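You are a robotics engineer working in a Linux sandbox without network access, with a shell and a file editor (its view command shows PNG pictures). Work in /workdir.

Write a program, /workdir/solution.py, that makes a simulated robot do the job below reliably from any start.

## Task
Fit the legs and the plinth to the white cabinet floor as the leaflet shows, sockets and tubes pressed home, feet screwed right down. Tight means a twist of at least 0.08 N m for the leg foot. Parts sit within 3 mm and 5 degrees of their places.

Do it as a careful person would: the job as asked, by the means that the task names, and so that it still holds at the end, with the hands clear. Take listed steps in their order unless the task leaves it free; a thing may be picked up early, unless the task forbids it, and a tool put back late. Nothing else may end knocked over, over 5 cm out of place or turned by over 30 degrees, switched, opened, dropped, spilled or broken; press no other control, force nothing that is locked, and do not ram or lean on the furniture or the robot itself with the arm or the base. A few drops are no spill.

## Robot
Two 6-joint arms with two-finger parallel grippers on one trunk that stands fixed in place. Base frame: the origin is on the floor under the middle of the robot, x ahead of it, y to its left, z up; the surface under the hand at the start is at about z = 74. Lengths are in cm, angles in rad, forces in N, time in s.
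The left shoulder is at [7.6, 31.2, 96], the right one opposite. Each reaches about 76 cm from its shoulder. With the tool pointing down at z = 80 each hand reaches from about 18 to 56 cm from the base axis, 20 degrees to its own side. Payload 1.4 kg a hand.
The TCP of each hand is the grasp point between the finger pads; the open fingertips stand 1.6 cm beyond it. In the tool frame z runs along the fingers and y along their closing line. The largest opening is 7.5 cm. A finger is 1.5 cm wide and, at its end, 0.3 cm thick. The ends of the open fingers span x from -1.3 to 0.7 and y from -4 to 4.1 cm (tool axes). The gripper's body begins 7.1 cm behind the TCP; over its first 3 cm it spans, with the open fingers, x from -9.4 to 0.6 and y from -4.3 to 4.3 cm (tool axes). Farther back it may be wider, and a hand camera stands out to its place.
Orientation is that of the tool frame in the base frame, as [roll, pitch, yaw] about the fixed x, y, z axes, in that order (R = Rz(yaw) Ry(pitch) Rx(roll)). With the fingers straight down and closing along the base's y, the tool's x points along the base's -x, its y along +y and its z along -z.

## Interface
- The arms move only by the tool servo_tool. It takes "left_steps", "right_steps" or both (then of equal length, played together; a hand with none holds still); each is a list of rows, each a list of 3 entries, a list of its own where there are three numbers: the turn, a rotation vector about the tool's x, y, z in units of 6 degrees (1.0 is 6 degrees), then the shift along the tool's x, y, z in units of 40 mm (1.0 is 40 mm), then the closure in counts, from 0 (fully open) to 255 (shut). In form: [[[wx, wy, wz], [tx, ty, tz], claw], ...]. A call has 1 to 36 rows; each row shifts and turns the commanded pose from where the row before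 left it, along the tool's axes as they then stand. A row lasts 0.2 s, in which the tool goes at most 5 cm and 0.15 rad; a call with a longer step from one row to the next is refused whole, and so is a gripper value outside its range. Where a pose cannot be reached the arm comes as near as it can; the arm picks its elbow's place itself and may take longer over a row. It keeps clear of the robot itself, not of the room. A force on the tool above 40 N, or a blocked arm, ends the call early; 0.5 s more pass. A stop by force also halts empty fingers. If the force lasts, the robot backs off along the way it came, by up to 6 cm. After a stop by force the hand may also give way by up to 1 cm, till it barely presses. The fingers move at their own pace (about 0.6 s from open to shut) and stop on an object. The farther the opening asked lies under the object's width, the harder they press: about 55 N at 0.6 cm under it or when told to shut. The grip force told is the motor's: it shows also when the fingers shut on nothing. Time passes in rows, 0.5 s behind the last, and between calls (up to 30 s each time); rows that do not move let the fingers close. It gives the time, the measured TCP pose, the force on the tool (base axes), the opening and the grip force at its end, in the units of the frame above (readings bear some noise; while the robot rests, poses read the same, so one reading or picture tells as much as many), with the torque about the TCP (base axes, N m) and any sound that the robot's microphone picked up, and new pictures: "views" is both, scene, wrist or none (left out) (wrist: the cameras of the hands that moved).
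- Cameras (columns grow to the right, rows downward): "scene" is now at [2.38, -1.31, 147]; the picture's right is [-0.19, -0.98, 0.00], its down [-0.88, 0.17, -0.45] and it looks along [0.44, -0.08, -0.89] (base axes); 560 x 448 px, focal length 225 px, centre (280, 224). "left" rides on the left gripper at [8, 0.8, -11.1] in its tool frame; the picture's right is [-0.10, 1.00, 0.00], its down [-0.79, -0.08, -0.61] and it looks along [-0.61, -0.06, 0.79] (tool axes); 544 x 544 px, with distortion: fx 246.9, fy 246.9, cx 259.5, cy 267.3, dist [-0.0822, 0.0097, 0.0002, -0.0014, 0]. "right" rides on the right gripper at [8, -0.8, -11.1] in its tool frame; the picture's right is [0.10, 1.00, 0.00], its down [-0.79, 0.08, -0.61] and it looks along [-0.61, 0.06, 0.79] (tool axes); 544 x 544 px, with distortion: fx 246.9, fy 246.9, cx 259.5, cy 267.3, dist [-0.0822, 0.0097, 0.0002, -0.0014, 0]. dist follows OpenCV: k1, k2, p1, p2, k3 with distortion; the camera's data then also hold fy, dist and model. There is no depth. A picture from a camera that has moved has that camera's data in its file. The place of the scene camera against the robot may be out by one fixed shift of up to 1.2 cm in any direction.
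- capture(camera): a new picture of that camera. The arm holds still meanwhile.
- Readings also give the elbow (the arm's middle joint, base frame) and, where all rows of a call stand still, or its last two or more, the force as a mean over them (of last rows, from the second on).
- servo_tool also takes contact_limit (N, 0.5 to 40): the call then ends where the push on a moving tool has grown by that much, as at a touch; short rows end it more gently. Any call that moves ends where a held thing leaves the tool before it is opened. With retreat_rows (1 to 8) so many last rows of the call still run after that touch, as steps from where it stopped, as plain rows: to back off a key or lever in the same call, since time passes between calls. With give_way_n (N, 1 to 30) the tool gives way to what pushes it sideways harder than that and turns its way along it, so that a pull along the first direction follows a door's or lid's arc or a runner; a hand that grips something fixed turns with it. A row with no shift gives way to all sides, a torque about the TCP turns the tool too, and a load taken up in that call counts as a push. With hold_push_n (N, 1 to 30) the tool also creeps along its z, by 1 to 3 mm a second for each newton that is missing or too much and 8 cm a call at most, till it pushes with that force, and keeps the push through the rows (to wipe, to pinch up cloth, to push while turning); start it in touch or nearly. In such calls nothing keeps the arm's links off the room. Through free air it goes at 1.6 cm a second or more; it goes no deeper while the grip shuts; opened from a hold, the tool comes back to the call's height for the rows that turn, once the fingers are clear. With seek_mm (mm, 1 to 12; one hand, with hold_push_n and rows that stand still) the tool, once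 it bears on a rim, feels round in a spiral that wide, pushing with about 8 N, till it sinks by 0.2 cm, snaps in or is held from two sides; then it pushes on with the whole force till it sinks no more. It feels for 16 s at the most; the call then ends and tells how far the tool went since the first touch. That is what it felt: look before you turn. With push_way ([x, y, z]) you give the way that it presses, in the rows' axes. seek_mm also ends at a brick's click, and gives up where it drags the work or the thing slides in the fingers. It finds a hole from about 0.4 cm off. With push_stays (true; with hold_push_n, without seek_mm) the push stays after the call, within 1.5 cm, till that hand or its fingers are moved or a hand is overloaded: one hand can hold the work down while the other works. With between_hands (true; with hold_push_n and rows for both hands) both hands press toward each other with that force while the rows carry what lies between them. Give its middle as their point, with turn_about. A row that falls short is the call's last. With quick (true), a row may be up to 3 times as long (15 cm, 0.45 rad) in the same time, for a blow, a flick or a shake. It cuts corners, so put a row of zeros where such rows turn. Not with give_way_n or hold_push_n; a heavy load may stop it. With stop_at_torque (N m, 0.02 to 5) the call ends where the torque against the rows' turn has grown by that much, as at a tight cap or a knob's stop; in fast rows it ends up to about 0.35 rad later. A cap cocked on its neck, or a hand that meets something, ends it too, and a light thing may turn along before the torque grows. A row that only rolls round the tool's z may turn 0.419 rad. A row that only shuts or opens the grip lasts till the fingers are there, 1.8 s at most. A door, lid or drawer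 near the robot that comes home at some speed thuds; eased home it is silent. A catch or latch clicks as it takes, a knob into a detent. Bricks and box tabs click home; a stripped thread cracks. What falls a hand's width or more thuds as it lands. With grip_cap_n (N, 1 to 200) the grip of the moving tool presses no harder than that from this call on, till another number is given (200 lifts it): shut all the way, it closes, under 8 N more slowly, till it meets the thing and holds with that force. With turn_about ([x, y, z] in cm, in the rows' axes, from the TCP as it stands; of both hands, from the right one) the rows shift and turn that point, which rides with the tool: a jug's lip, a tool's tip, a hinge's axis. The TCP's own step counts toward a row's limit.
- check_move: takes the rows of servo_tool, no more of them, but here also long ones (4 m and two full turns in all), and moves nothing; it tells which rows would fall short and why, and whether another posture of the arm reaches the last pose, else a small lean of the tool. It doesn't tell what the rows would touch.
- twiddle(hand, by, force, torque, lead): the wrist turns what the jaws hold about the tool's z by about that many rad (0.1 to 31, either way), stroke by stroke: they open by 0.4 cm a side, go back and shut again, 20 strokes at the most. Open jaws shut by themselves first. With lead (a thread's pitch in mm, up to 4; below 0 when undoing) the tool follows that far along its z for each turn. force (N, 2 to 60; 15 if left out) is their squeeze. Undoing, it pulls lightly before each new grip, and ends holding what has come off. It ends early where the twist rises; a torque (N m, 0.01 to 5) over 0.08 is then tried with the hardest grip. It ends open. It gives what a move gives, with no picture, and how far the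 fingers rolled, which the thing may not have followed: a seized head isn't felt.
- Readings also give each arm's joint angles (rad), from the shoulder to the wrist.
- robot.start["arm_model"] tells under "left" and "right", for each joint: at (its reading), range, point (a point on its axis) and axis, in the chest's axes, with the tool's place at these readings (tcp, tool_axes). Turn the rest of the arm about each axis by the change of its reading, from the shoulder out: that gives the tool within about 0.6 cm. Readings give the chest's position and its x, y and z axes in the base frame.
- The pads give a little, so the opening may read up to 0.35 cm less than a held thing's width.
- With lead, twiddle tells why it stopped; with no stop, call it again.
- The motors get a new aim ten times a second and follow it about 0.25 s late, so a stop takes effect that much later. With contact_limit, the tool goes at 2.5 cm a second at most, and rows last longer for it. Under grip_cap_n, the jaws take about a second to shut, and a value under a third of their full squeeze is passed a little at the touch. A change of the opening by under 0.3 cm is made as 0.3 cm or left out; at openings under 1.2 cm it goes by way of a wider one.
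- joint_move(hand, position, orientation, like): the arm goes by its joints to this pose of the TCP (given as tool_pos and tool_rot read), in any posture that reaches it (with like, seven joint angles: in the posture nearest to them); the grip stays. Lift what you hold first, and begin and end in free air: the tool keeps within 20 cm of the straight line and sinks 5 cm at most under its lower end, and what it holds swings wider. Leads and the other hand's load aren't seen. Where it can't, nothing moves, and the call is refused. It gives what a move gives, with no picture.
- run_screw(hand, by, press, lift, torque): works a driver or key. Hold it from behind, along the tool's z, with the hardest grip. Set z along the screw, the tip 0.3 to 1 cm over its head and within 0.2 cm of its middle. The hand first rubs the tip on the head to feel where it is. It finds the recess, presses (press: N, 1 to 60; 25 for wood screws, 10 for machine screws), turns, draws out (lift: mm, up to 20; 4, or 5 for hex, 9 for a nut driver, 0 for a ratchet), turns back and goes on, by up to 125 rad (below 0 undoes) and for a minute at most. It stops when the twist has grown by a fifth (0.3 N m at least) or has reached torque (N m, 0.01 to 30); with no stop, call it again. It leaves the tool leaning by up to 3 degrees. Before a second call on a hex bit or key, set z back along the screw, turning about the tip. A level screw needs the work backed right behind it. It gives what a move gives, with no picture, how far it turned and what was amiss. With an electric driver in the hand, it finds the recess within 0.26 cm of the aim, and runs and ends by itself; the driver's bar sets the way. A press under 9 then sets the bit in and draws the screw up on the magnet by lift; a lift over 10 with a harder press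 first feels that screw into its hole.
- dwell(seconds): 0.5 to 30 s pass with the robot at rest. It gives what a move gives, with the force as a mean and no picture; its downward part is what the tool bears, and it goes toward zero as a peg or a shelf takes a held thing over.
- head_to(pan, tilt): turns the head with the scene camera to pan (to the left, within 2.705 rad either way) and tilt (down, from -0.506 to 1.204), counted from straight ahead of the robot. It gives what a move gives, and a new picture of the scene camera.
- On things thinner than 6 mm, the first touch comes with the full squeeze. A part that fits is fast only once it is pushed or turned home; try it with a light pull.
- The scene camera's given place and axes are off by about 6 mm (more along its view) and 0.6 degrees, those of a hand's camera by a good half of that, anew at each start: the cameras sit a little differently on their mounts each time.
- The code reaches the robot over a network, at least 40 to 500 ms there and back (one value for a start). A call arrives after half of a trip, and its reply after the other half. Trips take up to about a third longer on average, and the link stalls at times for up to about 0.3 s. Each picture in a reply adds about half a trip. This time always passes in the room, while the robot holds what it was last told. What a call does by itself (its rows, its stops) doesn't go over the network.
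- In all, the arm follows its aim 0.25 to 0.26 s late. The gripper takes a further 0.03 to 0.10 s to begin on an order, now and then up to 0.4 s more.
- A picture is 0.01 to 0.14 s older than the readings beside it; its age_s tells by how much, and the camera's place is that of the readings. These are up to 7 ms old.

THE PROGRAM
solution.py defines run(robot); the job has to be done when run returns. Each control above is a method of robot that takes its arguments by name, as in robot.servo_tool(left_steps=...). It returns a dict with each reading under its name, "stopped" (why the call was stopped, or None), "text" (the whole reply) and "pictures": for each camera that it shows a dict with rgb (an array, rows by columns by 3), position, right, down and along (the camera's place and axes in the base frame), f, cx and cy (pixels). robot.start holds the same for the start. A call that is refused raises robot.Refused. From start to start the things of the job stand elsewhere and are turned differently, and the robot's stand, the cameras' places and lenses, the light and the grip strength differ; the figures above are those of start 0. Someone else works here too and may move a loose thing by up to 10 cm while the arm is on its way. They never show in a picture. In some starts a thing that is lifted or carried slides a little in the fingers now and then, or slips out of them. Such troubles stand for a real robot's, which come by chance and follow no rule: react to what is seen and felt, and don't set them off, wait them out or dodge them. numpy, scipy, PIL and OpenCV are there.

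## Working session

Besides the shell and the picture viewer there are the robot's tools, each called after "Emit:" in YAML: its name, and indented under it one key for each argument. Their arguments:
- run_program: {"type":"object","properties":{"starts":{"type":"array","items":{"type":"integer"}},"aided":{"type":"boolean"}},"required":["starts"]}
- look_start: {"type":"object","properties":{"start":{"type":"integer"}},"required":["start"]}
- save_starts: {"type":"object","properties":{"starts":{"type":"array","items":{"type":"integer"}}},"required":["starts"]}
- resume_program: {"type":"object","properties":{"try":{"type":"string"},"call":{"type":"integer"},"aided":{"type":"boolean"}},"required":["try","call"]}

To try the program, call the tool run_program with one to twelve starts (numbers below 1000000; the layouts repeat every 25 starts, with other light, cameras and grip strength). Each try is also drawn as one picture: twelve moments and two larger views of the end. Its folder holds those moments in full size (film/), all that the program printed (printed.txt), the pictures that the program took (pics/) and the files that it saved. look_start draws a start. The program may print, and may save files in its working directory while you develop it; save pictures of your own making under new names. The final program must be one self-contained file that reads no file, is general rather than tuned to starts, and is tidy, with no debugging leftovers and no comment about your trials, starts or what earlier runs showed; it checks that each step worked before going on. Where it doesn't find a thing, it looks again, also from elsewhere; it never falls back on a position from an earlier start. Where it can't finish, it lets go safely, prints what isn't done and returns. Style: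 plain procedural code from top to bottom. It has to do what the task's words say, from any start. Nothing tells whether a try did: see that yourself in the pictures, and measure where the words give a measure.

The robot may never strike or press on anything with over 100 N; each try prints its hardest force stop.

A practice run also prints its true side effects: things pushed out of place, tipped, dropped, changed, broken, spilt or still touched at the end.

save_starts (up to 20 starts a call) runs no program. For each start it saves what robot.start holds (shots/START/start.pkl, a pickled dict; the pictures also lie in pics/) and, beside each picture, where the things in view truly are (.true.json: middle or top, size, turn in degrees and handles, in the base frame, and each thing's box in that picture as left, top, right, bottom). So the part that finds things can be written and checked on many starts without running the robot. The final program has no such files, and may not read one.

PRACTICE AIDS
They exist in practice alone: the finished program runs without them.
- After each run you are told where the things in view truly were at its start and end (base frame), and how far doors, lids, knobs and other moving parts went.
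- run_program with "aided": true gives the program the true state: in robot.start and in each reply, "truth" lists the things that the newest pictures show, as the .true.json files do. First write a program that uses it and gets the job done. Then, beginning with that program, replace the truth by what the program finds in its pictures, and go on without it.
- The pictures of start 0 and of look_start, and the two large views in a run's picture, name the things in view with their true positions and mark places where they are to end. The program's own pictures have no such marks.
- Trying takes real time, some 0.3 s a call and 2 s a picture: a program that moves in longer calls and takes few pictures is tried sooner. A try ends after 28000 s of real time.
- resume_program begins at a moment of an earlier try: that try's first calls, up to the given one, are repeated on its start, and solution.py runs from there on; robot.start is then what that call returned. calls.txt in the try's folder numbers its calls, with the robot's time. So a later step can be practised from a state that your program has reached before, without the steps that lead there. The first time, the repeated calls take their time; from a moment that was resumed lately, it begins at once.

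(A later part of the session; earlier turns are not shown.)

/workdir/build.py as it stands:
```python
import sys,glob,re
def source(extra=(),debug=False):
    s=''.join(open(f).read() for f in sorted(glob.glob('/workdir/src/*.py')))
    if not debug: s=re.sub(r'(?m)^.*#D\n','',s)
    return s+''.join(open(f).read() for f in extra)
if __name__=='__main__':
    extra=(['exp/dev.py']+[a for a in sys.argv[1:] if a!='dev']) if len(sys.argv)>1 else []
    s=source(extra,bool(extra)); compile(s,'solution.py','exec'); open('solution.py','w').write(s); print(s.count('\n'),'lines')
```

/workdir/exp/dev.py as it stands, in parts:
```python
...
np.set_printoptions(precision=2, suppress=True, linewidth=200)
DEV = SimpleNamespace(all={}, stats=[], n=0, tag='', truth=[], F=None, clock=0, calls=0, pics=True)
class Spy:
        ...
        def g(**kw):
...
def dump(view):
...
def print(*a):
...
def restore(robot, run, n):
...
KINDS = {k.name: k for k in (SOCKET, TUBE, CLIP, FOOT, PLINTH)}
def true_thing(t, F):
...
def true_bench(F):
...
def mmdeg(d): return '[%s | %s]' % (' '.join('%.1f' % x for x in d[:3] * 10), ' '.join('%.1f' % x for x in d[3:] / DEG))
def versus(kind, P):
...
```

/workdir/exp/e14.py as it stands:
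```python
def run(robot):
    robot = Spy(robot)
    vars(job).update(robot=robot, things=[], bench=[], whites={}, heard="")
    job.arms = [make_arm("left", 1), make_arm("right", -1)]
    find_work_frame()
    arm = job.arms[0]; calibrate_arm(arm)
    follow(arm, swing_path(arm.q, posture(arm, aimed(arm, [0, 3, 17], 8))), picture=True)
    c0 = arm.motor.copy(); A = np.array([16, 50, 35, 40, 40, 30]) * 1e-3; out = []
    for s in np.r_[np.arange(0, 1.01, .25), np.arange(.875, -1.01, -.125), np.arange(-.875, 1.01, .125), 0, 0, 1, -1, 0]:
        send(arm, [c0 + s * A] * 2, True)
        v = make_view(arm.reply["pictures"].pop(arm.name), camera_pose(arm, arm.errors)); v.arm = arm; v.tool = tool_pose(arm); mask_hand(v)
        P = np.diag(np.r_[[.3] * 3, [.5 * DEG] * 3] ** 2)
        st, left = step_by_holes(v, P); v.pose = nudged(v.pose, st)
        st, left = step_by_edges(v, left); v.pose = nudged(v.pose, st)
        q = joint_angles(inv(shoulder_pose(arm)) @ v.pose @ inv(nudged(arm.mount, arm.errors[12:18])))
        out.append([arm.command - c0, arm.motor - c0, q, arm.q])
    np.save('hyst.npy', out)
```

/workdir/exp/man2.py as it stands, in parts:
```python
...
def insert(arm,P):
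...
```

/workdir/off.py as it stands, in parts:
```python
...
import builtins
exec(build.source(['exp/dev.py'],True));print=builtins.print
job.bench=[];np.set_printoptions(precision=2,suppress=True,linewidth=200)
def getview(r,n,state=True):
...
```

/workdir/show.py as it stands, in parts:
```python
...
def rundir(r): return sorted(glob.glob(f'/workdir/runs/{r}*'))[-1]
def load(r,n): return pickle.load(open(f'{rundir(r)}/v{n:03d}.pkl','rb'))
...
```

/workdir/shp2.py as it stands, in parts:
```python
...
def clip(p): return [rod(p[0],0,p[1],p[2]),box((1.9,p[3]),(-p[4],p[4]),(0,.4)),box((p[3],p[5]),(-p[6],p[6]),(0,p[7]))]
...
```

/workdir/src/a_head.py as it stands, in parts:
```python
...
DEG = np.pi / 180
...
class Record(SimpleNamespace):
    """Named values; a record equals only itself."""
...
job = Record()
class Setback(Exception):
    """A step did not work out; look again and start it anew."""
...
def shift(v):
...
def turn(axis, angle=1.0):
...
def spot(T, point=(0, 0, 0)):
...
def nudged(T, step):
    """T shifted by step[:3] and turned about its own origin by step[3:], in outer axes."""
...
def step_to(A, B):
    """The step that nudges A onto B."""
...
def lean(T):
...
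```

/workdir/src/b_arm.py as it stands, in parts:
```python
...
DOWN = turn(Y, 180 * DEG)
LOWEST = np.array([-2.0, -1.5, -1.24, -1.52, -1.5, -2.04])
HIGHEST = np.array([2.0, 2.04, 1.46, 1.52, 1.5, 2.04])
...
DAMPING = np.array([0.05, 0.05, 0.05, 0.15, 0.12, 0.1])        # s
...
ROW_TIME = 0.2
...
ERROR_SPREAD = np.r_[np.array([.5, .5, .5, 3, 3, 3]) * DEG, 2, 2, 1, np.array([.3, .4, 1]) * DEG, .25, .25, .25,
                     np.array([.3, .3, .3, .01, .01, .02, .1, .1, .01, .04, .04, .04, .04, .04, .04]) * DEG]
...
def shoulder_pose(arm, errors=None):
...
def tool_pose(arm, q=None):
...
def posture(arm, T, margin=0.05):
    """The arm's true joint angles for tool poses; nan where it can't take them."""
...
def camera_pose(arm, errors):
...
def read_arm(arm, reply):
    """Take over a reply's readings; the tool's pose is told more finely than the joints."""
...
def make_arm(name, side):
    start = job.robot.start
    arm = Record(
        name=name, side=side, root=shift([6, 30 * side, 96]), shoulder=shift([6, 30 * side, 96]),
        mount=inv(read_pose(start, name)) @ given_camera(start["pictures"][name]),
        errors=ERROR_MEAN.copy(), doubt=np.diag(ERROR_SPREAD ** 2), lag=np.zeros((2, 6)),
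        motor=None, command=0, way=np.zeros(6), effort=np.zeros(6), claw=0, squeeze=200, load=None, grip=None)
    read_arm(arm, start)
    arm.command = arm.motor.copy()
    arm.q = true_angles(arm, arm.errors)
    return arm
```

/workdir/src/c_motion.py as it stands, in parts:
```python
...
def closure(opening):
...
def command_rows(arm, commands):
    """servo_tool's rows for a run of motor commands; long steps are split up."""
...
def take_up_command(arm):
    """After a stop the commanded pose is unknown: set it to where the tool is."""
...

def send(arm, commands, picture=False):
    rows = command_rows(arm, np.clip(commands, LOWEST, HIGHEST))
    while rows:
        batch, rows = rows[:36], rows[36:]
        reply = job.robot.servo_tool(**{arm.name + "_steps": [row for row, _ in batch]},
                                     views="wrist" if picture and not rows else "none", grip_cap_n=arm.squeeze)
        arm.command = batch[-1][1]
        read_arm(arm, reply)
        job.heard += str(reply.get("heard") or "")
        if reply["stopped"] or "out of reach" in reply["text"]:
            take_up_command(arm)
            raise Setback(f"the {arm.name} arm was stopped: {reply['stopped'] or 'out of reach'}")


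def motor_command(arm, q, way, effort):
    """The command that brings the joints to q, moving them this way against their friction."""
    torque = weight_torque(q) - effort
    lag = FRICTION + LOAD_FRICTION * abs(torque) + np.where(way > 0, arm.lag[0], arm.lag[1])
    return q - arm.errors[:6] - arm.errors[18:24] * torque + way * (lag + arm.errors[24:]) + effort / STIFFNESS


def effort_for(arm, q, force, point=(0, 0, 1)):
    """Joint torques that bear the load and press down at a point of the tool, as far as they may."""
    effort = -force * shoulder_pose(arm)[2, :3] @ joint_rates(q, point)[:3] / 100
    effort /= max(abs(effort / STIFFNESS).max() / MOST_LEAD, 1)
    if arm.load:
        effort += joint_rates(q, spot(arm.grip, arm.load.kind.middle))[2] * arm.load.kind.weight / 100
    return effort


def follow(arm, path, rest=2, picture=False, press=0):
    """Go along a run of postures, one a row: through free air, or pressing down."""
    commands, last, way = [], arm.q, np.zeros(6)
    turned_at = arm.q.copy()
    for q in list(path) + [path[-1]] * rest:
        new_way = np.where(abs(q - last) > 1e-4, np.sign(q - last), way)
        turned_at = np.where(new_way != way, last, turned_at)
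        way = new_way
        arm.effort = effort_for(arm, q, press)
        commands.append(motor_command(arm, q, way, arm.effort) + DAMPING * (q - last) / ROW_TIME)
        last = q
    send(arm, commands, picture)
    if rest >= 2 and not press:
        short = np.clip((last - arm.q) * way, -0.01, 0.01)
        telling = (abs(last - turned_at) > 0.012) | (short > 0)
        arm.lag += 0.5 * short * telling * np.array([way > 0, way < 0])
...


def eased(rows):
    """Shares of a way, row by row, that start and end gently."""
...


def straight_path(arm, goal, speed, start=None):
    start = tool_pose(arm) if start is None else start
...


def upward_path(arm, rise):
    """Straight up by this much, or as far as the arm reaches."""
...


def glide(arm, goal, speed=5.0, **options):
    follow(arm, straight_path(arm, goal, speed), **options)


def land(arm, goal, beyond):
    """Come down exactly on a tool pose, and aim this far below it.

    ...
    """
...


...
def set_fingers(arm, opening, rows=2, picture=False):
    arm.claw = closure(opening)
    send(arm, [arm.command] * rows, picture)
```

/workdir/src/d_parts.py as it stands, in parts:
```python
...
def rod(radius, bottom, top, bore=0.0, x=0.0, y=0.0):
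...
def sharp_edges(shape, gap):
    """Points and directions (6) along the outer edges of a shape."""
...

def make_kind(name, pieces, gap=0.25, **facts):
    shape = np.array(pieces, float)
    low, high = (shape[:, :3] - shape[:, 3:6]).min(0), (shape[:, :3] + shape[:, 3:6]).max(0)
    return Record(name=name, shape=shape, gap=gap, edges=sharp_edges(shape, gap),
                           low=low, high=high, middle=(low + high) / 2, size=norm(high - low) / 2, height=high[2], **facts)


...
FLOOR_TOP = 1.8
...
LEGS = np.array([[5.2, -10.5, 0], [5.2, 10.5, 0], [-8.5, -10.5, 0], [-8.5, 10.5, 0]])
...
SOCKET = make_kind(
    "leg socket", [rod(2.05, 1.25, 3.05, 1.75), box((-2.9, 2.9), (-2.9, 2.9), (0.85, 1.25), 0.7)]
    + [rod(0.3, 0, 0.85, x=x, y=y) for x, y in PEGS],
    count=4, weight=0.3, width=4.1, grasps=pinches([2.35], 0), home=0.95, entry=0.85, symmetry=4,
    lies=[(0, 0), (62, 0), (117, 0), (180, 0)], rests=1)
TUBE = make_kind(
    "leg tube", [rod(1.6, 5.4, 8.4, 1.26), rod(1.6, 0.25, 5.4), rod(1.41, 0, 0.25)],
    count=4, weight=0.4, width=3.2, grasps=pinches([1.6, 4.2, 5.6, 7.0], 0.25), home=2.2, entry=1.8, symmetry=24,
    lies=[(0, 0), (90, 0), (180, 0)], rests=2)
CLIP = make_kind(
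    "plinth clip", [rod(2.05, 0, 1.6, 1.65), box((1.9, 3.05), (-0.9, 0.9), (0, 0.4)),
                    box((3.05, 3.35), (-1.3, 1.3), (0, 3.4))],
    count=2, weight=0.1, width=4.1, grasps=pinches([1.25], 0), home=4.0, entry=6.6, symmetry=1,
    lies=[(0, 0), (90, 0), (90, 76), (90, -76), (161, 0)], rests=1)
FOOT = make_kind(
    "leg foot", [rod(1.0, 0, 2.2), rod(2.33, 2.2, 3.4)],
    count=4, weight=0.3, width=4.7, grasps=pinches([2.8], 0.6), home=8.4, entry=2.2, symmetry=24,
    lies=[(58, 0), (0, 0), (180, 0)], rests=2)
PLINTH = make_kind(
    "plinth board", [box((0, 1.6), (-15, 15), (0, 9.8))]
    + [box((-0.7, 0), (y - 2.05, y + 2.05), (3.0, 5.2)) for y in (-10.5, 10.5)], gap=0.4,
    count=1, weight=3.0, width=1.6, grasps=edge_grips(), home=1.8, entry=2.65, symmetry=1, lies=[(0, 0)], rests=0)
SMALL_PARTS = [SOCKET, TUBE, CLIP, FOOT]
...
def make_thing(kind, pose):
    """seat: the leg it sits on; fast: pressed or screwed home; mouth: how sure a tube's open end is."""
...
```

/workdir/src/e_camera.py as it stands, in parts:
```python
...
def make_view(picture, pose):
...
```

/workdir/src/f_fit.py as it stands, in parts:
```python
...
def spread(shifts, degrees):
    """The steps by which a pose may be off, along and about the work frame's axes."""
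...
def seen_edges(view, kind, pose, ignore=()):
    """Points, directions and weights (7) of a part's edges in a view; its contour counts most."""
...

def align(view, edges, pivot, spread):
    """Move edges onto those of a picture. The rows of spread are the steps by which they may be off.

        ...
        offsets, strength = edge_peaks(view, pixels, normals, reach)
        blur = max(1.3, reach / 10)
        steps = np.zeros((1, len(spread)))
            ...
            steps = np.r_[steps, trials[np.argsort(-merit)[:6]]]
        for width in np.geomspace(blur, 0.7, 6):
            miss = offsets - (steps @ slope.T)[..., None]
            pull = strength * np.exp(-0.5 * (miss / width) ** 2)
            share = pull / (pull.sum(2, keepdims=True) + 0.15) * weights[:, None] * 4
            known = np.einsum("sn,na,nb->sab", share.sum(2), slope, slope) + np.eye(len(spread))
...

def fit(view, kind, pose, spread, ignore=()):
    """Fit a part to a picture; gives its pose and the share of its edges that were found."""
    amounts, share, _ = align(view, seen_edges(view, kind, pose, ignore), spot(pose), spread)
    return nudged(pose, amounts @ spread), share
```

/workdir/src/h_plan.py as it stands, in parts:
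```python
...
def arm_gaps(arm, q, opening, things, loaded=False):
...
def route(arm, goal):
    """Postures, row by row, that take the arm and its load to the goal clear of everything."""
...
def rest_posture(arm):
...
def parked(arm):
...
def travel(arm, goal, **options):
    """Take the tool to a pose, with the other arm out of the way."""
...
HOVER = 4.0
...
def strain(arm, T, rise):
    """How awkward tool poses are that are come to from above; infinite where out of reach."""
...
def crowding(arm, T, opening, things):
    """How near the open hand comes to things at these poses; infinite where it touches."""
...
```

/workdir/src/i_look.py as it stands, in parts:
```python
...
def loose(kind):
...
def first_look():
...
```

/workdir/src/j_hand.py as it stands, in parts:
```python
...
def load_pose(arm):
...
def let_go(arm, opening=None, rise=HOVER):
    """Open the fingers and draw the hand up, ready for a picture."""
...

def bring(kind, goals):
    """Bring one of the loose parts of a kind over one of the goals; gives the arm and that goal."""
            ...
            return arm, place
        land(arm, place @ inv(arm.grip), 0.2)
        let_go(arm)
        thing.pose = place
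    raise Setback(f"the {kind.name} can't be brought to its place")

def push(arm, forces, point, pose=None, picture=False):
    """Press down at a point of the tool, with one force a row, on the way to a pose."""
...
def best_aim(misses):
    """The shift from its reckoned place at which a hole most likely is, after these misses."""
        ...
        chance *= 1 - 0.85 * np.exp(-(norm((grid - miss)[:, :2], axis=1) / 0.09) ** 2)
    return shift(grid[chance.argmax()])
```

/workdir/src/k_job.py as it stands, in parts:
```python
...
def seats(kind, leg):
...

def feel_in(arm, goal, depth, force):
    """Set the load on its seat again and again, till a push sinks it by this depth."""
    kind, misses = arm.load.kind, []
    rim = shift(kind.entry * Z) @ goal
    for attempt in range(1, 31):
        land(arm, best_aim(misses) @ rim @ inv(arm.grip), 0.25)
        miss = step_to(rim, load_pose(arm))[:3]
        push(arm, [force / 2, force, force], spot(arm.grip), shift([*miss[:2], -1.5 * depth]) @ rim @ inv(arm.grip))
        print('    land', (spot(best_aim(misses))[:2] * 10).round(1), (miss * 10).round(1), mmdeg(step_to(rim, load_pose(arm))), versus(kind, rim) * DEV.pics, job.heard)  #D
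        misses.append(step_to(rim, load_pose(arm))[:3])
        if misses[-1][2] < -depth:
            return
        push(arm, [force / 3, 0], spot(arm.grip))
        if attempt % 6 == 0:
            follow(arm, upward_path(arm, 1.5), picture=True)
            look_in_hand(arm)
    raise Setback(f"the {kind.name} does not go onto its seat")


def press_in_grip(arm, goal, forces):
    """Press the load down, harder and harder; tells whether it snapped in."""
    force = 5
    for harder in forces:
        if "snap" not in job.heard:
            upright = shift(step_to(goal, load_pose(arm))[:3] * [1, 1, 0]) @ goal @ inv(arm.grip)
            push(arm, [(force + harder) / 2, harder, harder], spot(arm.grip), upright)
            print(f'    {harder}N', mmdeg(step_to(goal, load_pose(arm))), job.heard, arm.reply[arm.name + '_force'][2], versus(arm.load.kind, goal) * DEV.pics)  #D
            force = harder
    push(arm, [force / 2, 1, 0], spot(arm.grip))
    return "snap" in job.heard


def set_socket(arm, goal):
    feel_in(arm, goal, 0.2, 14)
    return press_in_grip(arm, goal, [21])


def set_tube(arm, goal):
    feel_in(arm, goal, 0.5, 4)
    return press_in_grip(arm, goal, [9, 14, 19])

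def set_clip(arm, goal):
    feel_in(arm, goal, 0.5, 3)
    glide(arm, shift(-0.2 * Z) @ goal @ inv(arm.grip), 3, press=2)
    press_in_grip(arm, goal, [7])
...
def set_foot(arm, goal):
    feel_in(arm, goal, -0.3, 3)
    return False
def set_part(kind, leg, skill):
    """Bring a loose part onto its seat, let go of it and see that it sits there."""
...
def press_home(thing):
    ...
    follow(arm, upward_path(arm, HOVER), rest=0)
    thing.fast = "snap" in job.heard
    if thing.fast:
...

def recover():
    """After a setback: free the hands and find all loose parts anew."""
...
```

```bash
cd /workdir && python3 - <<'E'
import re
def sub(f,a,b,n=1):
    s=open(f).read(); assert s.count(a)>=1,(f,a); open(f,'w').write(s.replace(a,b) if n==0 else s.replace(a,b,n))
def between(f,a,b,new):
    s=open(f).read(); i=s.index(a); j=s.index(b,i) if b else len(s); open(f,'w').write(s[:i]+new+s[j:])
open('ed.py','w').write('''def sub(f,a,b,n=1):
    f=path(f);s=open(f).read(); assert s.count(a)>=1,(f,a); open(f,'w').write(s.replace(a,b) if n==0 else s.replace(a,b,n))
def between(f,a,b,new):
    f=path(f);s=open(f).read(); i=s.index(a); j=s.index(b,i) if b else len(s); open(f,'w').write(s[:i]+new+s[j:])
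def path(f):
    import glob
    return glob.glob(f'/workdir/src/{f}_*.py')[0] if len(f)==1 else f
''')
from ed import *
between('c','def send(','def motor_command','''def play(moves, picture=False):
    """Send each of these arms its run of motor commands; the runs are played together."""
    runs = {arm: command_rows(arm, np.clip(commands, LOWEST, HIGHEST)) for arm, commands in moves.items()}
    count = max(map(len, runs.values()))
    for arm, rows in runs.items():
        rows += [([[0, 0, 0], [0, 0, 0], arm.claw], rows[-1][1])] * (count - len(rows))
    for end in range(36, count + 36, 36):
        steps = {arm.name + "_steps": [row for row, _ in rows[end - 36:end]] for arm, rows in runs.items()}
        reply = job.robot.servo_tool(**steps, views="wrist" if picture and end >= count else "none",
                                     grip_cap_n=job.squeeze)
        job.heard += str(reply.get("heard") or "")
        for arm, rows in runs.items():
            arm.command = rows[:end][-1][1]
            read_arm(arm, reply)
            trace(arm, rows[end - 36:end])  #D
        if reply["stopped"] or "out of reach" in reply["text"]:
            for arm in runs:
                take_up_command(arm)
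            raise Setback(f"a move was stopped: {reply['stopped'] or 'out of reach'}")


def send(arm, commands, picture=False):
    play({arm: commands}, picture)


''')
sub('c','effort = -force * shoulder_pose(arm)[2, :3] @ joint_rates','effort = (arm.thrust - force * Z) @ shoulder_pose(arm)[:3, :3] @ joint_rates')
between('c','def follow(','def eased','''def path_commands(arm, path, rest, press=0):
    """Motor commands for a run of postures, and how far each joint goes at last without turning back."""
    commands, last, run = [], arm.q, np.zeros(6)
    for q in list(path) + [path[-1]] * rest:
        step = (q - last) * (abs(q - last) > 1e-4)
        last, run = q, np.where(step * run < 0, step, run + step)
        arm.effort = effort_for(arm, q, press)
        commands.append(motor_command(arm, q, np.sign(run), arm.effort) + DAMPING * step / ROW_TIME)
    return np.array(commands), run


def follow(arm, path, rest=2, picture=False, press=0):
    """Go along a run of postures, one a row: through free air, or pressing down."""
    commands, run = path_commands(arm, path, rest, press)
    send(arm, commands, picture)
    if rest >= 2 and not press:
        short = np.clip((path[-1] - arm.q) * np.sign(run), -0.01, 0.01)
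        telling = (abs(run) > 0.008) | (short > 0)
        arm.lag = np.clip(arm.lag + 0.5 * short * telling * np.array([run > 0, run < 0]), -0.02, 0.02)


''')
sub('b','effort=np.zeros(6), claw=0, squeeze=200, load=None','effort=np.zeros(6), thrust=0, claw=0, load=None')
sub('d','[rod(1.0, 0, 2.2), rod(2.33, 2.2, 3.4)],','[rod(0.75, 0, 0.25), rod(1.0, 0.25, 2.2), rod(2.3, 2.2, 3.4)], rough=0.06,')
sub('d','''def make_kind(name, pieces, gap=0.25, **facts):''','''def make_kind(name, pieces, gap=0.25, rough=0.0, **facts):
    """gap: the spacing of the points along its edges; rough: how far its true edges stray from them."""''')
between('d','    return Record(name=name, shape','\n\n\n#','''    return Record(name=name, shape=shape, gap=gap, rough=rough, edges=sharp_edges(shape, gap), low=low, high=high,
                  middle=(low + high) / 2, size=norm(high - low) / 2, height=high[2], **facts)''')
sub('f','def align(view, edges, pivot, spread):','def align(view, edges, pivot, spread, sharpness=0.7):')
sub('f','blur = max(1.3, reach / 10)','blur = max(1.3, sharpness, reach / 10)')
sub('f','np.geomspace(blur, 0.7, 6)','np.geomspace(blur, sharpness, 6)')
sub('f','* weights[:, None] * 4','* weights[:, None] * 2 / sharpness ** 2')
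sub('f','''    amounts, share, _ = align(view, seen_edges(view, kind, pose, ignore), spot(pose), spread)''','''    sharpness = np.hypot(0.7, kind.rough * view.lens[0, 0] / norm(spot(pose) - spot(view.pose)))
    amounts, share, _ = align(view, seen_edges(view, kind, pose, ignore), spot(pose), spread, sharpness)''')
open('exp/dev.py','a').write('''_tr = []
def trace(arm, rows):
    if not _tr: _tr.append(open('trace.pk', 'wb'))
    r = arm.reply
    pickle.dump(dict(call=DEV.calls, t=DEV.clock, hand=arm.name, commands=np.array([q for _, q in rows]), claw=arm.claw, motor=arm.motor, q=arm.q, effort=arm.effort, lag=arm.lag, tool=tool_pose(arm), opening=arm.opening, text=r['text'], force=r[arm.name + '_force'], moment=r[arm.name + '_moment'], grip=r[arm.name + '_grip_force'], truth=r.get('truth'), by=[f.name for f in __import__('traceback').extract_stack()[-7:-2]]), _tr[0]); _tr[0].flush()
''')
open('off.py','a').write('''
def gettrace(r):
    f=open(rundir(r)+'/trace.pk','rb');L=[]
    while True:
        try: L.append(SimpleNamespace(**pickle.load(f)))
        except EOFError: return L
''')
E
python3 - <<'E'
import sys; sys.path.insert(0,'/workdir')
from off import *
for r,n in [('022_start3',54),('022_start3',69),('022_start3',74),('022_start19',64),('022_start19',78),('022_start19',93),('022_start3',76)]:
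    v=getview(r,n);arm=v.arm;kind=FOOT;view=v
    axes = np.kron(np.eye(2), view.tool[:3, :3].T)
    pose = view.tool @ arm.grip
    spin = spread([0, 0, 0], [0, 0, 3]) @ np.kron(np.eye(2), pose[:3, :3].T)
    still = fit(view, kind, pose, np.r_[spread([0.1, 0.1, 0.1], [0, 0, 0]), spin], [arm.load])
    slid = fit(view, kind, pose, np.r_[spread([0.35, 0.06, 0.35], [1, 6, 0]) @ axes, 2 * spin], [arm.load])
    print(f'still {still[1]:.2f}', mmdeg(step_to(pose, still[0])), versus(kind, still[0]), f'slid {slid[1]:.2f}', mmdeg(step_to(pose, slid[0])), versus(kind, slid[0]))
for r,n in [('022_start3',55),('022_start19',65),('022_start19',79)]:
    v=getview(r,n);th=job.things[-1]
    p,s=fit(v,FOOT,shift(LEGS[0]+9.6*Z),spread([0.05,0.05,0.3],[1,1,3]),[th]);print(s,p[:3,3],versus(FOOT,p))
E
```

```text
still 0.72 [-0.6 -1.1 0.3 | 0.0 0.0 0.0] <0.0 -1.3 -0.2 y-80 t4/0> slid 0.73 [-0.6 -1.2 0.8 | 0.6 0.1 0.0] <-0.0 -1.6 0.3 y-80 t4/1>
still 0.68 [-0.1 0.4 0.3 | -0.0 -0.0 0.0] <-0.7 0.7 0.3 y-178 t4/1> slid 0.70 [1.2 -0.9 -0.6 | -1.4 -1.6 0.1] <0.2 -0.2 -0.7 y-178 t4/3>
still 0.73 [-0.5 0.2 0.3 | -0.0 -0.0 0.0] <0.1 -0.6 -1.0 y-179 t2/1> slid 0.73 [-0.5 0.4 0.6 | -0.1 -0.5 0.1] <-0.1 -0.4 -0.6 y-179 t2/2>
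still 0.76 [-0.5 -0.2 -0.1 | 0.0 0.0 -0.0] <-1.0 0.3 0.9 y67 t2/0> slid 0.77 [0.0 -0.4 -0.2 | -0.5 -0.4 -0.1] <-0.6 0.3 0.7 y67 t2/1>
still 0.81 [-0.1 -0.2 0.0 | -0.0 0.0 -0.0] <-1.6 0.8 0.8 y174 t1/0> slid 0.81 [0.0 -0.3 -0.0 | -0.3 -0.0 -0.1] <-1.4 0.9 0.8 y174 t1/0>
still 0.77 [-0.3 -0.3 -0.6 | -0.0 -0.0 -0.0]  slid 0.80 [-1.5 -0.6 -0.4 | -0.2 0.9 -0.0] 
still 0.71 [-1.1 -0.7 -1.0 | -0.0 0.0 -0.0]  slid 0.76 [-3.7 -0.4 0.8 | -0.4 5.0 0.4] 
0.784274076842074 [  5.19 -10.51   9.65] <-0.2 0.1 0.5 y-79 t0/1>
0.38603078566148735 [  5.15 -10.55   9.56] <11.9 -2.6 -10.4 y68 t0/2>
0.16663130466537165 [  5.2  -10.49   9.51] 
```

```bash
cd /workdir && python3 - <<'E'
from ed import *
between('c','def straight_path','def upward_path','''def straight_path(arm, goal, rows):
    start = tool_pose(arm)
    path = posture(arm, nudged(start, np.outer(eased(rows), step_to(start, goal))), 0.0)
    if np.isnan(path[-1]).any():
        raise Setback("a pose is out of reach")
    return path[~np.isnan(path).any(1)]


''')
between('c','def glide','def land','')
sub('k','glide(arm, shift(-0.2 * Z) @ goal @ inv(arm.grip), 3, press=2)','follow(arm, straight_path(arm, shift(-0.2 * Z) @ goal @ inv(arm.grip), 10), press=2)')
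between('k','def feel_in','def set_socket','''def feel_in(arm, goal, depth, force):
    """Set the load on its seat again and again, till a push sinks it by this depth."""
    kind, misses, strays = arm.load.kind, [], [np.zeros(3)]
    rim = shift(kind.entry * Z) @ goal
    for attempt in range(1, 25):
        aim = best_aim(misses) - np.mean(strays[-3:], 0)
        land(arm, shift(aim) @ rim @ inv(arm.grip), 0.25)
        miss = step_to(rim, load_pose(arm))[:3] * [1, 1, 0]
        strays.append(np.clip(miss - aim, -0.6, 0.6))
        push(arm, [force / 2, force, force], spot(arm.grip), shift(miss - 1.5 * depth * Z) @ rim @ inv(arm.grip))
        print('    land', (best_aim(misses)[:2] * 10).round(1), (miss[:2] * 10).round(1), mmdeg(step_to(rim, load_pose(arm))), versus(kind, rim) * DEV.pics, job.heard)  #D
        misses.append(step_to(rim, load_pose(arm))[:3])
        if misses[-1][2] < -depth:
            return
        push(arm, [force / 3, 0], spot(arm.grip))
        if attempt % 4 == 0:
            follow(arm, upward_path(arm, 1.5), picture=True)
            look_in_hand(arm)
    raise Setback(f"the {kind.name} does not go onto its seat")


def press(arm, pose, point, forces):
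    """Press a point of the tool down toward a pose, harder and harder, till a part snaps in."""
    force = forces[0] / 2
    for harder in forces:
        miss = step_to(pose, tool_pose(arm))
        if "snap" in job.heard or miss[2] < -0.6 or norm(miss[:2]) > 1.0:
            break
        try:
            push(arm, [(force + harder) / 2, harder, harder], point, shift(miss[:3] * [1, 1, 0]) @ pose)
        except Setback:
            print('    stopped')  #D
            return
        print(f'    {harder}N', mmdeg(step_to(pose, tool_pose(arm))), job.heard, arm.reply[arm.name + '_force'][2], arm.opening)  #D
        force = harder
    push(arm, [force / 2, 1, 0], point)


def press_in_grip(arm, goal, forces):
    press(arm, goal @ inv(arm.grip), spot(arm.grip), forces)
    return "snap" in job.heard


''')
sub('j','    return shift(grid[chance.argmax()])','    return grid[chance.argmax()]')
sub('k','[9, 14, 19])','[10, 16, 20, 24])')
sub('k','feel_in(arm, goal, -0.3, 3)','''feel_in(arm, goal, 0.55, 3)
    push(arm, [1, 0], spot(arm.grip))''')
between('k','    arm.claw = closure(opening)\n    travel(arm, shift(HOVER * Z) @ poses[best])','    thing.fast = "snap"','''    travel(arm, shift(HOVER * Z) @ poses[best], rest=0)
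    set_fingers(arm, opening, picture=thing.kind is TUBE)
    thing.mouth = min(thing.mouth, 0.5)
    if thing.kind is TUBE and judge_mouth(thing, [hand_view(arm)]):
        thing.seat = None
        raise Setback("the leg tube is upside down")
    print(f'  tips slant {slant[best] / DEG:.0f} mouth {thing.mouth:.1f}')  #D
    aim = poses[best]
    for _ in range(5):
        land(arm, shift(0.3 * Z) @ aim, 0)
        aside = spot(inv(poses[best]) @ tool_pose(arm))[1]
        if abs(aside) < 0.12:
            break
        aim = aim @ shift(-0.6 * aside * Y)
    press(arm, shift((thing.kind.home - thing.pose[2, 3]) * Z) @ poses[best], tips[best], [6, 14, 20, 25, 29, 32])
    follow(arm, upward_path(arm, HOVER), rest=0)
''')
sub('k','arm.squeeze','job.squeeze',0)
between('k','def recover',None,'')
open('src/l_plinth.py','w').write('''# ---------------------------------------------------------------- the plinth
# One hand can't hold the plinth upright as far out as its place. So it is first stood between
# the legs; there each hand forks one end, and they press toward each other.

PLINTH_SEAT = shift([8.6, 0, PLINTH.home])
PLINTH_STANDS = shift([[x, 0, FLOOR_TOP] for x in (-3, -2, -1)])
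LEG_HEIGHT = FOOT.home + FOOT.height - FLOOR_TOP


def plan_fork(arm, plinth):
    """Choose the grip and the opening of a hand that forks its end of the plinth.

    One fingertip lies on the plinth's back, the other finger on the front edge of its end.
    """
    heading, slant = (a.ravel() * DEG for a in np.meshgrid(np.arange(30, 51, 5), np.arange(45, 76, 5)))
    depth = (PLINTH.width * np.sin(heading) + 1.0) / np.cos(heading)
    openings = PLINTH.width * np.cos(heading) + depth * np.sin(heading)
    grasps = (shift(np.outer(arm.side * (15 - depth), Y) + 7 * Z) @ turn(Z, arm.side * (heading - 90 * DEG))
              @ shift(np.outer(arm.side * openings / 2, Y)) @ turn(Y, -slant) @ DOWN @ shift([0.85, 0, -1.6]))
    places = np.array([plinth.pose, shift(0.6 * X) @ PLINTH_SEAT, PLINTH_SEAT])
    others = [other for other in job.things if other is not plinth] + job.bench
    costs = strain(arm, places[:, None] @ grasps, LEG_HEIGHT + 1.5).mean(0) + (heading / (20 * DEG)) ** 2
    for k in np.flatnonzero(np.isfinite(costs)):
        costs[k] += crowding(arm, places @ grasps[k], openings[k] + 0.8, others).max()
    if np.isinf(costs.min()):
        raise Setback(f"the {arm.name} hand can't reach the end of the plinth")
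    print(f'  fork {arm.name} {heading[costs.argmin()] / DEG:.0f} {slant[costs.argmin()] / DEG:.0f} cost {costs.min():.1f}')  #D
    arm.grip, arm.fork = inv(grasps[costs.argmin()]), openings[costs.argmin()]


def clamp(shares):
    """Let the hands press toward each other and bear the plinth's weight, by one share a row."""
    moves = {arm: [] for arm in job.arms}
    for arm, share in product(job.arms, shares):
        arm.thrust = share * (PLINTH.weight / 2 * Z - 7 * arm.side * Y)
        arm.effort = effort_for(arm, arm.q, 0)
        moves[arm].append(motor_command(arm, arm.q, np.zeros(6), arm.effort))
    play(moves)


def fork_misses(pose):
    return np.array([step_to(pose @ inv(arm.grip), tool_pose(arm))[:3] for arm in job.arms])


def bear(plinth, pose, rows, free=True):
    """Carry the plinth between both hands straight to a pose; gives by how much each hand misses it.

    What the joints fall short by in free air is added to later commands.
    """
    paths = {arm: straight_path(arm, pose @ inv(arm.grip), rows) for arm in job.arms}
    play({arm: path_commands(arm, path, 1)[0] + arm.trim for arm, path in paths.items()})
    misses = fork_misses(pose)
    plinth.pose = shift(misses.mean(0)) @ pose
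    plinth_note(plinth, pose, misses)  #D
    if misses[1, 1] - misses[0, 1] > 1.5:
        job.things.remove(plinth)
        raise Setback("the plinth slipped from the hands")
    for arm, path in paths.items():
        arm.trim += free * (path[-1] - arm.q)
    return misses


def hook_on(plinth):
    """Draw the plinth's back against the tabs and let its slots down on them; tells whether they went on."""
    above = shift((PLINTH.entry + 0.6) * Z) @ PLINTH_SEAT
    for aside, pull in [(0, 0.25), (0, 0.45), (0.2, 0.35), (-0.2, 0.35), (0.4, 0.35), (-0.4, 0.35), (0, 0.65)]:
        bear(plinth, shift([0.6, aside, 0.6]) @ above, 8)
        bear(plinth, shift([0.3, aside, 0.3]) @ above, 3)
        bear(plinth, shift([-pull, aside, 0]) @ above, 4, free=False)
        if bear(plinth, shift([-pull, aside, -1.6]) @ above, 7, free=False)[:, 2].max() < 0.45:
            return bear(plinth, shift([0, aside, -0.3]) @ PLINTH_SEAT, 7, free=False)[:, 2].max() < 1.5
    return False


def hang_plinth(plinth):
    for arm in sorted(job.arms, key=parked):
        plan_fork(arm, plinth)
        arm.claw = closure(arm.fork + 1.5)
        follow(arm, route(arm, posture(arm, shift(HOVER * Z) @ plinth.pose @ inv(arm.grip), 0)), picture=True)
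        close_look(arm, plinth)
    stand = plinth.pose
    for arm in job.arms:
        land(arm, stand @ inv(arm.grip), 0)
        arm.trim = np.zeros(6)
    for arm in job.arms:
        arm.claw = closure(arm.fork)
    clamp([0, 0, 0, 0.2, 0.4, 0.6, 0.8, 1, 1])
    plinth_note(plinth, stand, fork_misses(stand))  #D
    give = np.clip(np.diff(fork_misses(stand)[:, 1]) / 2, -0.5, 0.5)
    for arm in job.arms:
        arm.grip = arm.grip @ shift(arm.side * give * Y)
    way = [shift((LEG_HEIGHT + 1.5) * Z) @ pose for pose in (stand, shift(0.7 * X) @ PLINTH_SEAT)]
    for pose in way:
        bear(plinth, pose, 16)
    hooked = hook_on(plinth)
    for pose in [] if hooked else way[::-1] + [stand]:
        bear(plinth, pose, 16)
    clamp([0.7, 0.4, 0.1, 0, 0])
    for arm in job.arms:
        arm.claw = closure(arm.fork + 0.8)
    clamp([0, 0, 0])
    for arm in job.arms:
        follow(arm, upward_path(arm, HOVER), picture=True)
    pose, share = fit(hand_view(arm), PLINTH, PLINTH_SEAT, spread([0.2, 0.2, 0.2], [1, 2, 1]), [plinth])
    print(f'  SET plinth {hooked} v{DEV.n - 1} {share:.2f}', mmdeg(step_to(PLINTH_SEAT, pose)), versus(PLINTH, PLINTH_SEAT))  #D
    if not hooked:
        raise Setback("the plinth's slots don't go onto the tabs")
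    plinth.seat, plinth.fast, plinth.pose = 0, True, PLINTH_SEAT


def fit_plinth():
    if not any(abs(middle(plinth)[:2]).max() < 12 for plinth in loose(PLINTH)):
        arm, stand = bring(PLINTH, PLINTH_STANDS)
        put_down(arm, stand)
    hang_plinth(loose(PLINTH)[0])


''')
sub('j','''        land(arm, place @ inv(arm.grip), 0.2)
        let_go(arm)
        thing.pose = place
''','''        put_down(arm, place)
''')
sub('j','def bring(','''def put_down(arm, place):
    thing = arm.load
    land(arm, place @ inv(arm.grip), 0.2)
    let_go(arm)
    thing.pose = place


def bring(''')
sub('z','heard="")','heard="", squeeze=200)')
open('exp/dev.py','a').write('''def plinth_note(plinth, pose, misses):
    s = ''
    if DEV.pics:
        play({a: [a.command] for a in job.arms}, True)
        for a in job.arms:
            v = make_view(a.reply['pictures'][a.name], camera_pose(a, a.errors)); v.arm, v.tool, v.holes = a, tool_pose(a), 0; dump(v)
        s = versus(PLINTH, pose) + f' v{DEV.n - 1}'
    print('    bear', spot(pose), (misses * 10).round(1).tolist(), [a.opening for a in job.arms], [a.reply[a.name + '_force'] for a in job.arms], s)
''')
sub('exp/dev.py','pics=True','pics=False')
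E
cat > mock.py <<'E'
import build,pickle,json,time,sys,glob,builtins,traceback
exec(build.source(['exp/dev.py'],True))
V='-v' in sys.argv
out=[]
def print(*a):
    s=' '.join(map(str,a))
    if V: builtins.print(s)
    elif s.startswith('take'): w=s.split(); out.append(w[2][0].upper()+w[-7][0]+w[-5]+'/'+w[-1])
    elif 'hover slant' in s: out[-1]+='>'+s.split()[2]
    elif 'stroke' in s or 'fork' in s or 'drag' in s: out.append('('+' '.join(w[:3] for w in s.split()[1:] if w not in('slant','span','cost'))+')')
    elif 'SETBACK' in s or 'HIT' in s or s.startswith('Not'): out.append('\n   '+s)
DAMPING=DAMPING*0
def motor_command(arm,q,way,effort): return q-arm.errors[:6]
def true_angles(arm,errors): return arm.motor+errors[:6]
def play(moves,picture=False):
    for arm,c in moves.items():
        c=np.array(c); assert np.isfinite(c).all()
        c=np.clip(c,LOWEST,HIGHEST); DEV.clock+=(.2*len(command_rows(arm,c))+.75)/len(moves)
        arm.opening=arm.load.kind.width-.1 if arm.load else 7.5*(1-arm.claw/255)
        if arm.claw<255 or arm.load:
            th=job.things+job.bench; g=arm_gaps(arm,c+arm.errors[:6],arm.opening,th,bool(arm.load)).min(1)
            g0=arm_gaps(arm,c+arm.errors[:6],arm.opening,th).min(1)
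            by=[f.name for f in traceback.extract_stack()[-6:-1]]
            if g0.min()<-.15 and not {'bear','clamp','press'}&set(by) or g.min()<-.15 and 'travel' in by: print('HIT',th[g.argmin()].kind.name,g.min().round(1),by)
        arm.command=arm.motor=c[-1]; arm.q=true_angles(arm,arm.errors)
        if 'press' in [f.name for f in traceback.extract_stack()] and (not arm.load or '-t' not in sys.argv): job.heard+='snap'
def holds(arm): return True
def hand_view(arm): return None
def close_look(arm,thing): return True
def look_in_hand(arm): pass
def judge_mouth(*a): return False
def survey(*a): pass
def scene_view(): pass
def fit(view,kind,pose,spread,ignore=()):
    if kind is FOOT: pose=pose.copy();pose[2,3]=max(pose[2,3]-.15,FOOT.home)
    return pose,.8
def plinth_note(*a): pass
def setup(s):
    th={}
    for f in glob.glob(f'shots/{s%25}/pics/*.true.json'):
        for t in json.load(open(f))['things']: th[(t['name'],tuple(t['centre']))]=t
    pl=[t for t in th.values() if t['name']=='plinth board'][0];F=np.array([pl['centre'][0]+.5,pl['centre'][1]+41.6,74])
    vars(job).update(robot=SimpleNamespace(start=pickle.load(open(f'shots/{s%25}/start.pkl','rb')),Refused=KeyError),heard='',squeeze=200,base=shift(-F));job.arms=[make_arm('left',1),make_arm('right',-1)]
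    rng=np.random.default_rng(s)
    for a in job.arms:
        a.shoulder=shift(-F)@a.root; a.errors[:12]+=rng.normal(size=12)*ERROR_SPREAD[:12]*np.r_[np.ones(6),.3,.3,.3,.5,.5,.5]
        a.q=rest_posture(a);a.motor=a.command=a.q-a.errors[:6]
    job.things=[true_thing(t,F) for t in th.values() if t['name'] in KINDS];job.bench=true_bench(F);DEV.clock=0
    return F
if __name__=='__main__':
    for s in [int(a) for a in sys.argv[1:] if a[0]!='-'] or range(25):
        F=setup(s);out.clear();t0=time.time();n=[len(loose(k)) for k in SMALL_PARTS]
        try: work()
        except Exception: out.append('\n'+traceback.format_exc()[-700:])
        builtins.print(s,F[:2],n if n!=[4,4,2,4] else '',' '.join(out),'%.0fs/%.0f'%(time.time()-t0,DEV.clock),flush=True)
E
cat > src/z_run.py <<'E'
# ---------------------------------------------------------------- the job

def seated(kind, leg):
    return next((thing for thing in job.things if thing.kind is kind and thing.seat == leg), None)


def fit_part(kind, leg):
    if kind is PLINTH:
        return fit_plinth()
    skill, finish = {SOCKET: (set_socket, press_home), TUBE: (set_tube, press_home),
                     CLIP: (set_clip, None), FOOT: (set_foot, screw_down)}[kind]
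    thing = seated(kind, leg) or set_part(kind, leg, skill)
    if not thing.fast:
        finish(thing)


def work():
    for kind in SMALL_PARTS + [PLINTH]:
        for leg in range(kind.count):
            try:
                fit_part(kind, leg)
            except Setback as why:
                print("SETBACK", why, [(middle(t) - spot(job.base)).round().tolist() + [round(lean(t.pose) / DEG)] for t in loose(kind)])
                for arm in job.arms: arm.load = None
                if not seated(kind, leg) and kind is not PLINTH:
                    job.things.append(make_thing(kind, seats(kind, leg)[0])); job.things[-1].seat = leg


def run(robot):
    robot = Spy(robot)  #D
    vars(job).update(robot=robot, things=[], bench=[], whites={}, heard="", squeeze=200)
    job.arms = [make_arm("left", 1), make_arm("right", -1)]
    first_look()
    work()
E
python3 mock.py 3 | cut -c1-1500
```

```text
3 [ 44.5 -14. ]  Sr0/6>0 Sr20/8>20 Sr30/9>30 Sl0/6>0 Tl30/9>60 Tl50/8>40 Tl10/14 Tr50/8>40 Tl40/10>50 Cr0/5>0 Cr30/7>30 Fr0/4>0 (rig 5 190) Fr30/5>30 (rig 25 140) Fr0/4>0 (rig 0 190) 
   SETBACK there is no leg foot that can be taken [[27.0, -42.0, 76.0, 56]] Br0/4>0 (rig 30 45 3.4) (lef 30 45 3.4) 15s/1230
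```

```bash
cd /workdir
(python3 mock.py > v/mock.txt 2>&1 &) ; cat > exp/e20.py <<'E'
import traceback
def run(robot):
    restore(robot, '022_start3', 55)
    job.squeeze = 200
    for a in job.arms: a.thrust = 0; a.lag *= 0
    foot = job.things[-1]; foot.seat = 0; foot.pose = shift(LEGS[0] + 9.6 * Z)
    for step in (lambda: fit_part(FOOT, 0), lambda: fit_part(FOOT, 1), lambda: (setattr(DEV, 'pics', True), fit_plinth())):
        try: step()
        except Exception:
            print(traceback.format_exc()[-600:])
            job.squeeze = 200
            for a in job.arms:
                if not parked(a): set_fingers(a, 7); a.load = None; follow(a, upward_path(a, 5), picture=True)
E
python3 build.py exp/e20.py
```

```text
2067 lines
```

Emit:
resume_program:
  try: "022_start3"
  call: 303
  aided: true

```text
start 3: the program ran to its end; ended at 1344 s after 154 calls; force stops 1, the hardest at 40 N; side effects: none; picture: runs/023_start3/film.png
truly, at the start (base frame, cm): plinth clip middle [54.0, -37.7, 75.7], turned 24.0 degrees; plinth clip middle [61.5, -47.1, 75.7], turned -69.0 degrees; plinth board middle [44.0, -55.6, 78.9], turned -180.0 degrees; leg socket middle [30.3, 10.0, 75.6], turned 58.0 degrees; leg tube middle [62.8, 10.0, 75.6], turned 45.0 degrees; leg foot middle [48.5, -47.2, 75.7], turned -168.0 degrees; leg socket middle [30.4, 19.7, 75.6], turned -94.0 degrees; leg tube middle [54.0, 9.6, 75.6], turned -73.0 degrees; leg foot middle [26.7, -41.8, 75.7], turned -33.0 degrees; leg socket middle [45.6, 13.5, 75.6], turned 176.0 degrees; leg tube middle [57.0, 19.7, 75.6], turned 150.0 degrees; leg foot middle [26.9, -35.1, 75.7], turned 170.0 degrees; leg socket middle [41.1, 24.2, 75.6], turned 96.0 degrees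; leg tube middle [43.7, 35.2, 75.6], turned -57.0 degrees; leg foot middle [52.5, -64.9, 75.7], turned -64.0 degrees; cabinet floor middle [44.5, -14.0, 74.9], turned -90.0 degrees
truly, at the end (base frame, cm): plinth clip middle [50.1, -24.5, 79.8], turned -90.0 degrees; plinth clip middle [50.1, -3.4, 80.1], turned -89.0 degrees; plinth board middle [53.3, -14.1, 80.7], turned -90.0 degrees; leg socket middle [49.6, -24.5, 76.6], turned 0.0 degrees; leg tube middle [62.8, 10.0, 75.6], turned 45.0 degrees; leg foot middle [49.3, -24.6, 84.3], turned -79.0 degrees; leg socket middle [30.4, 19.7, 75.6], turned -94.0 degrees; leg tube middle [49.4, -3.4, 80.6], turned -150.0 degrees; leg foot middle [26.7, -41.8, 75.7], turned -33.0 degrees; leg socket middle [45.6, 13.5, 75.6], turned 176.0 degrees; leg tube middle [57.0, 19.7, 75.6], turned 150.0 degrees; leg foot middle [49.1, -3.4, 84.3], turned -132.0 degrees; leg socket middle [49.6, -3.5, 76.7], turned 180.0 degrees; leg tube middle [49.5, -24.5, 80.5], turned 121.0 degrees; cabinet floor middle [44.5, -14.0, 74.9], turned -90.0 degrees; leaflet middle [79.3, -17.6, 87.3], turned -92.0 degrees
```

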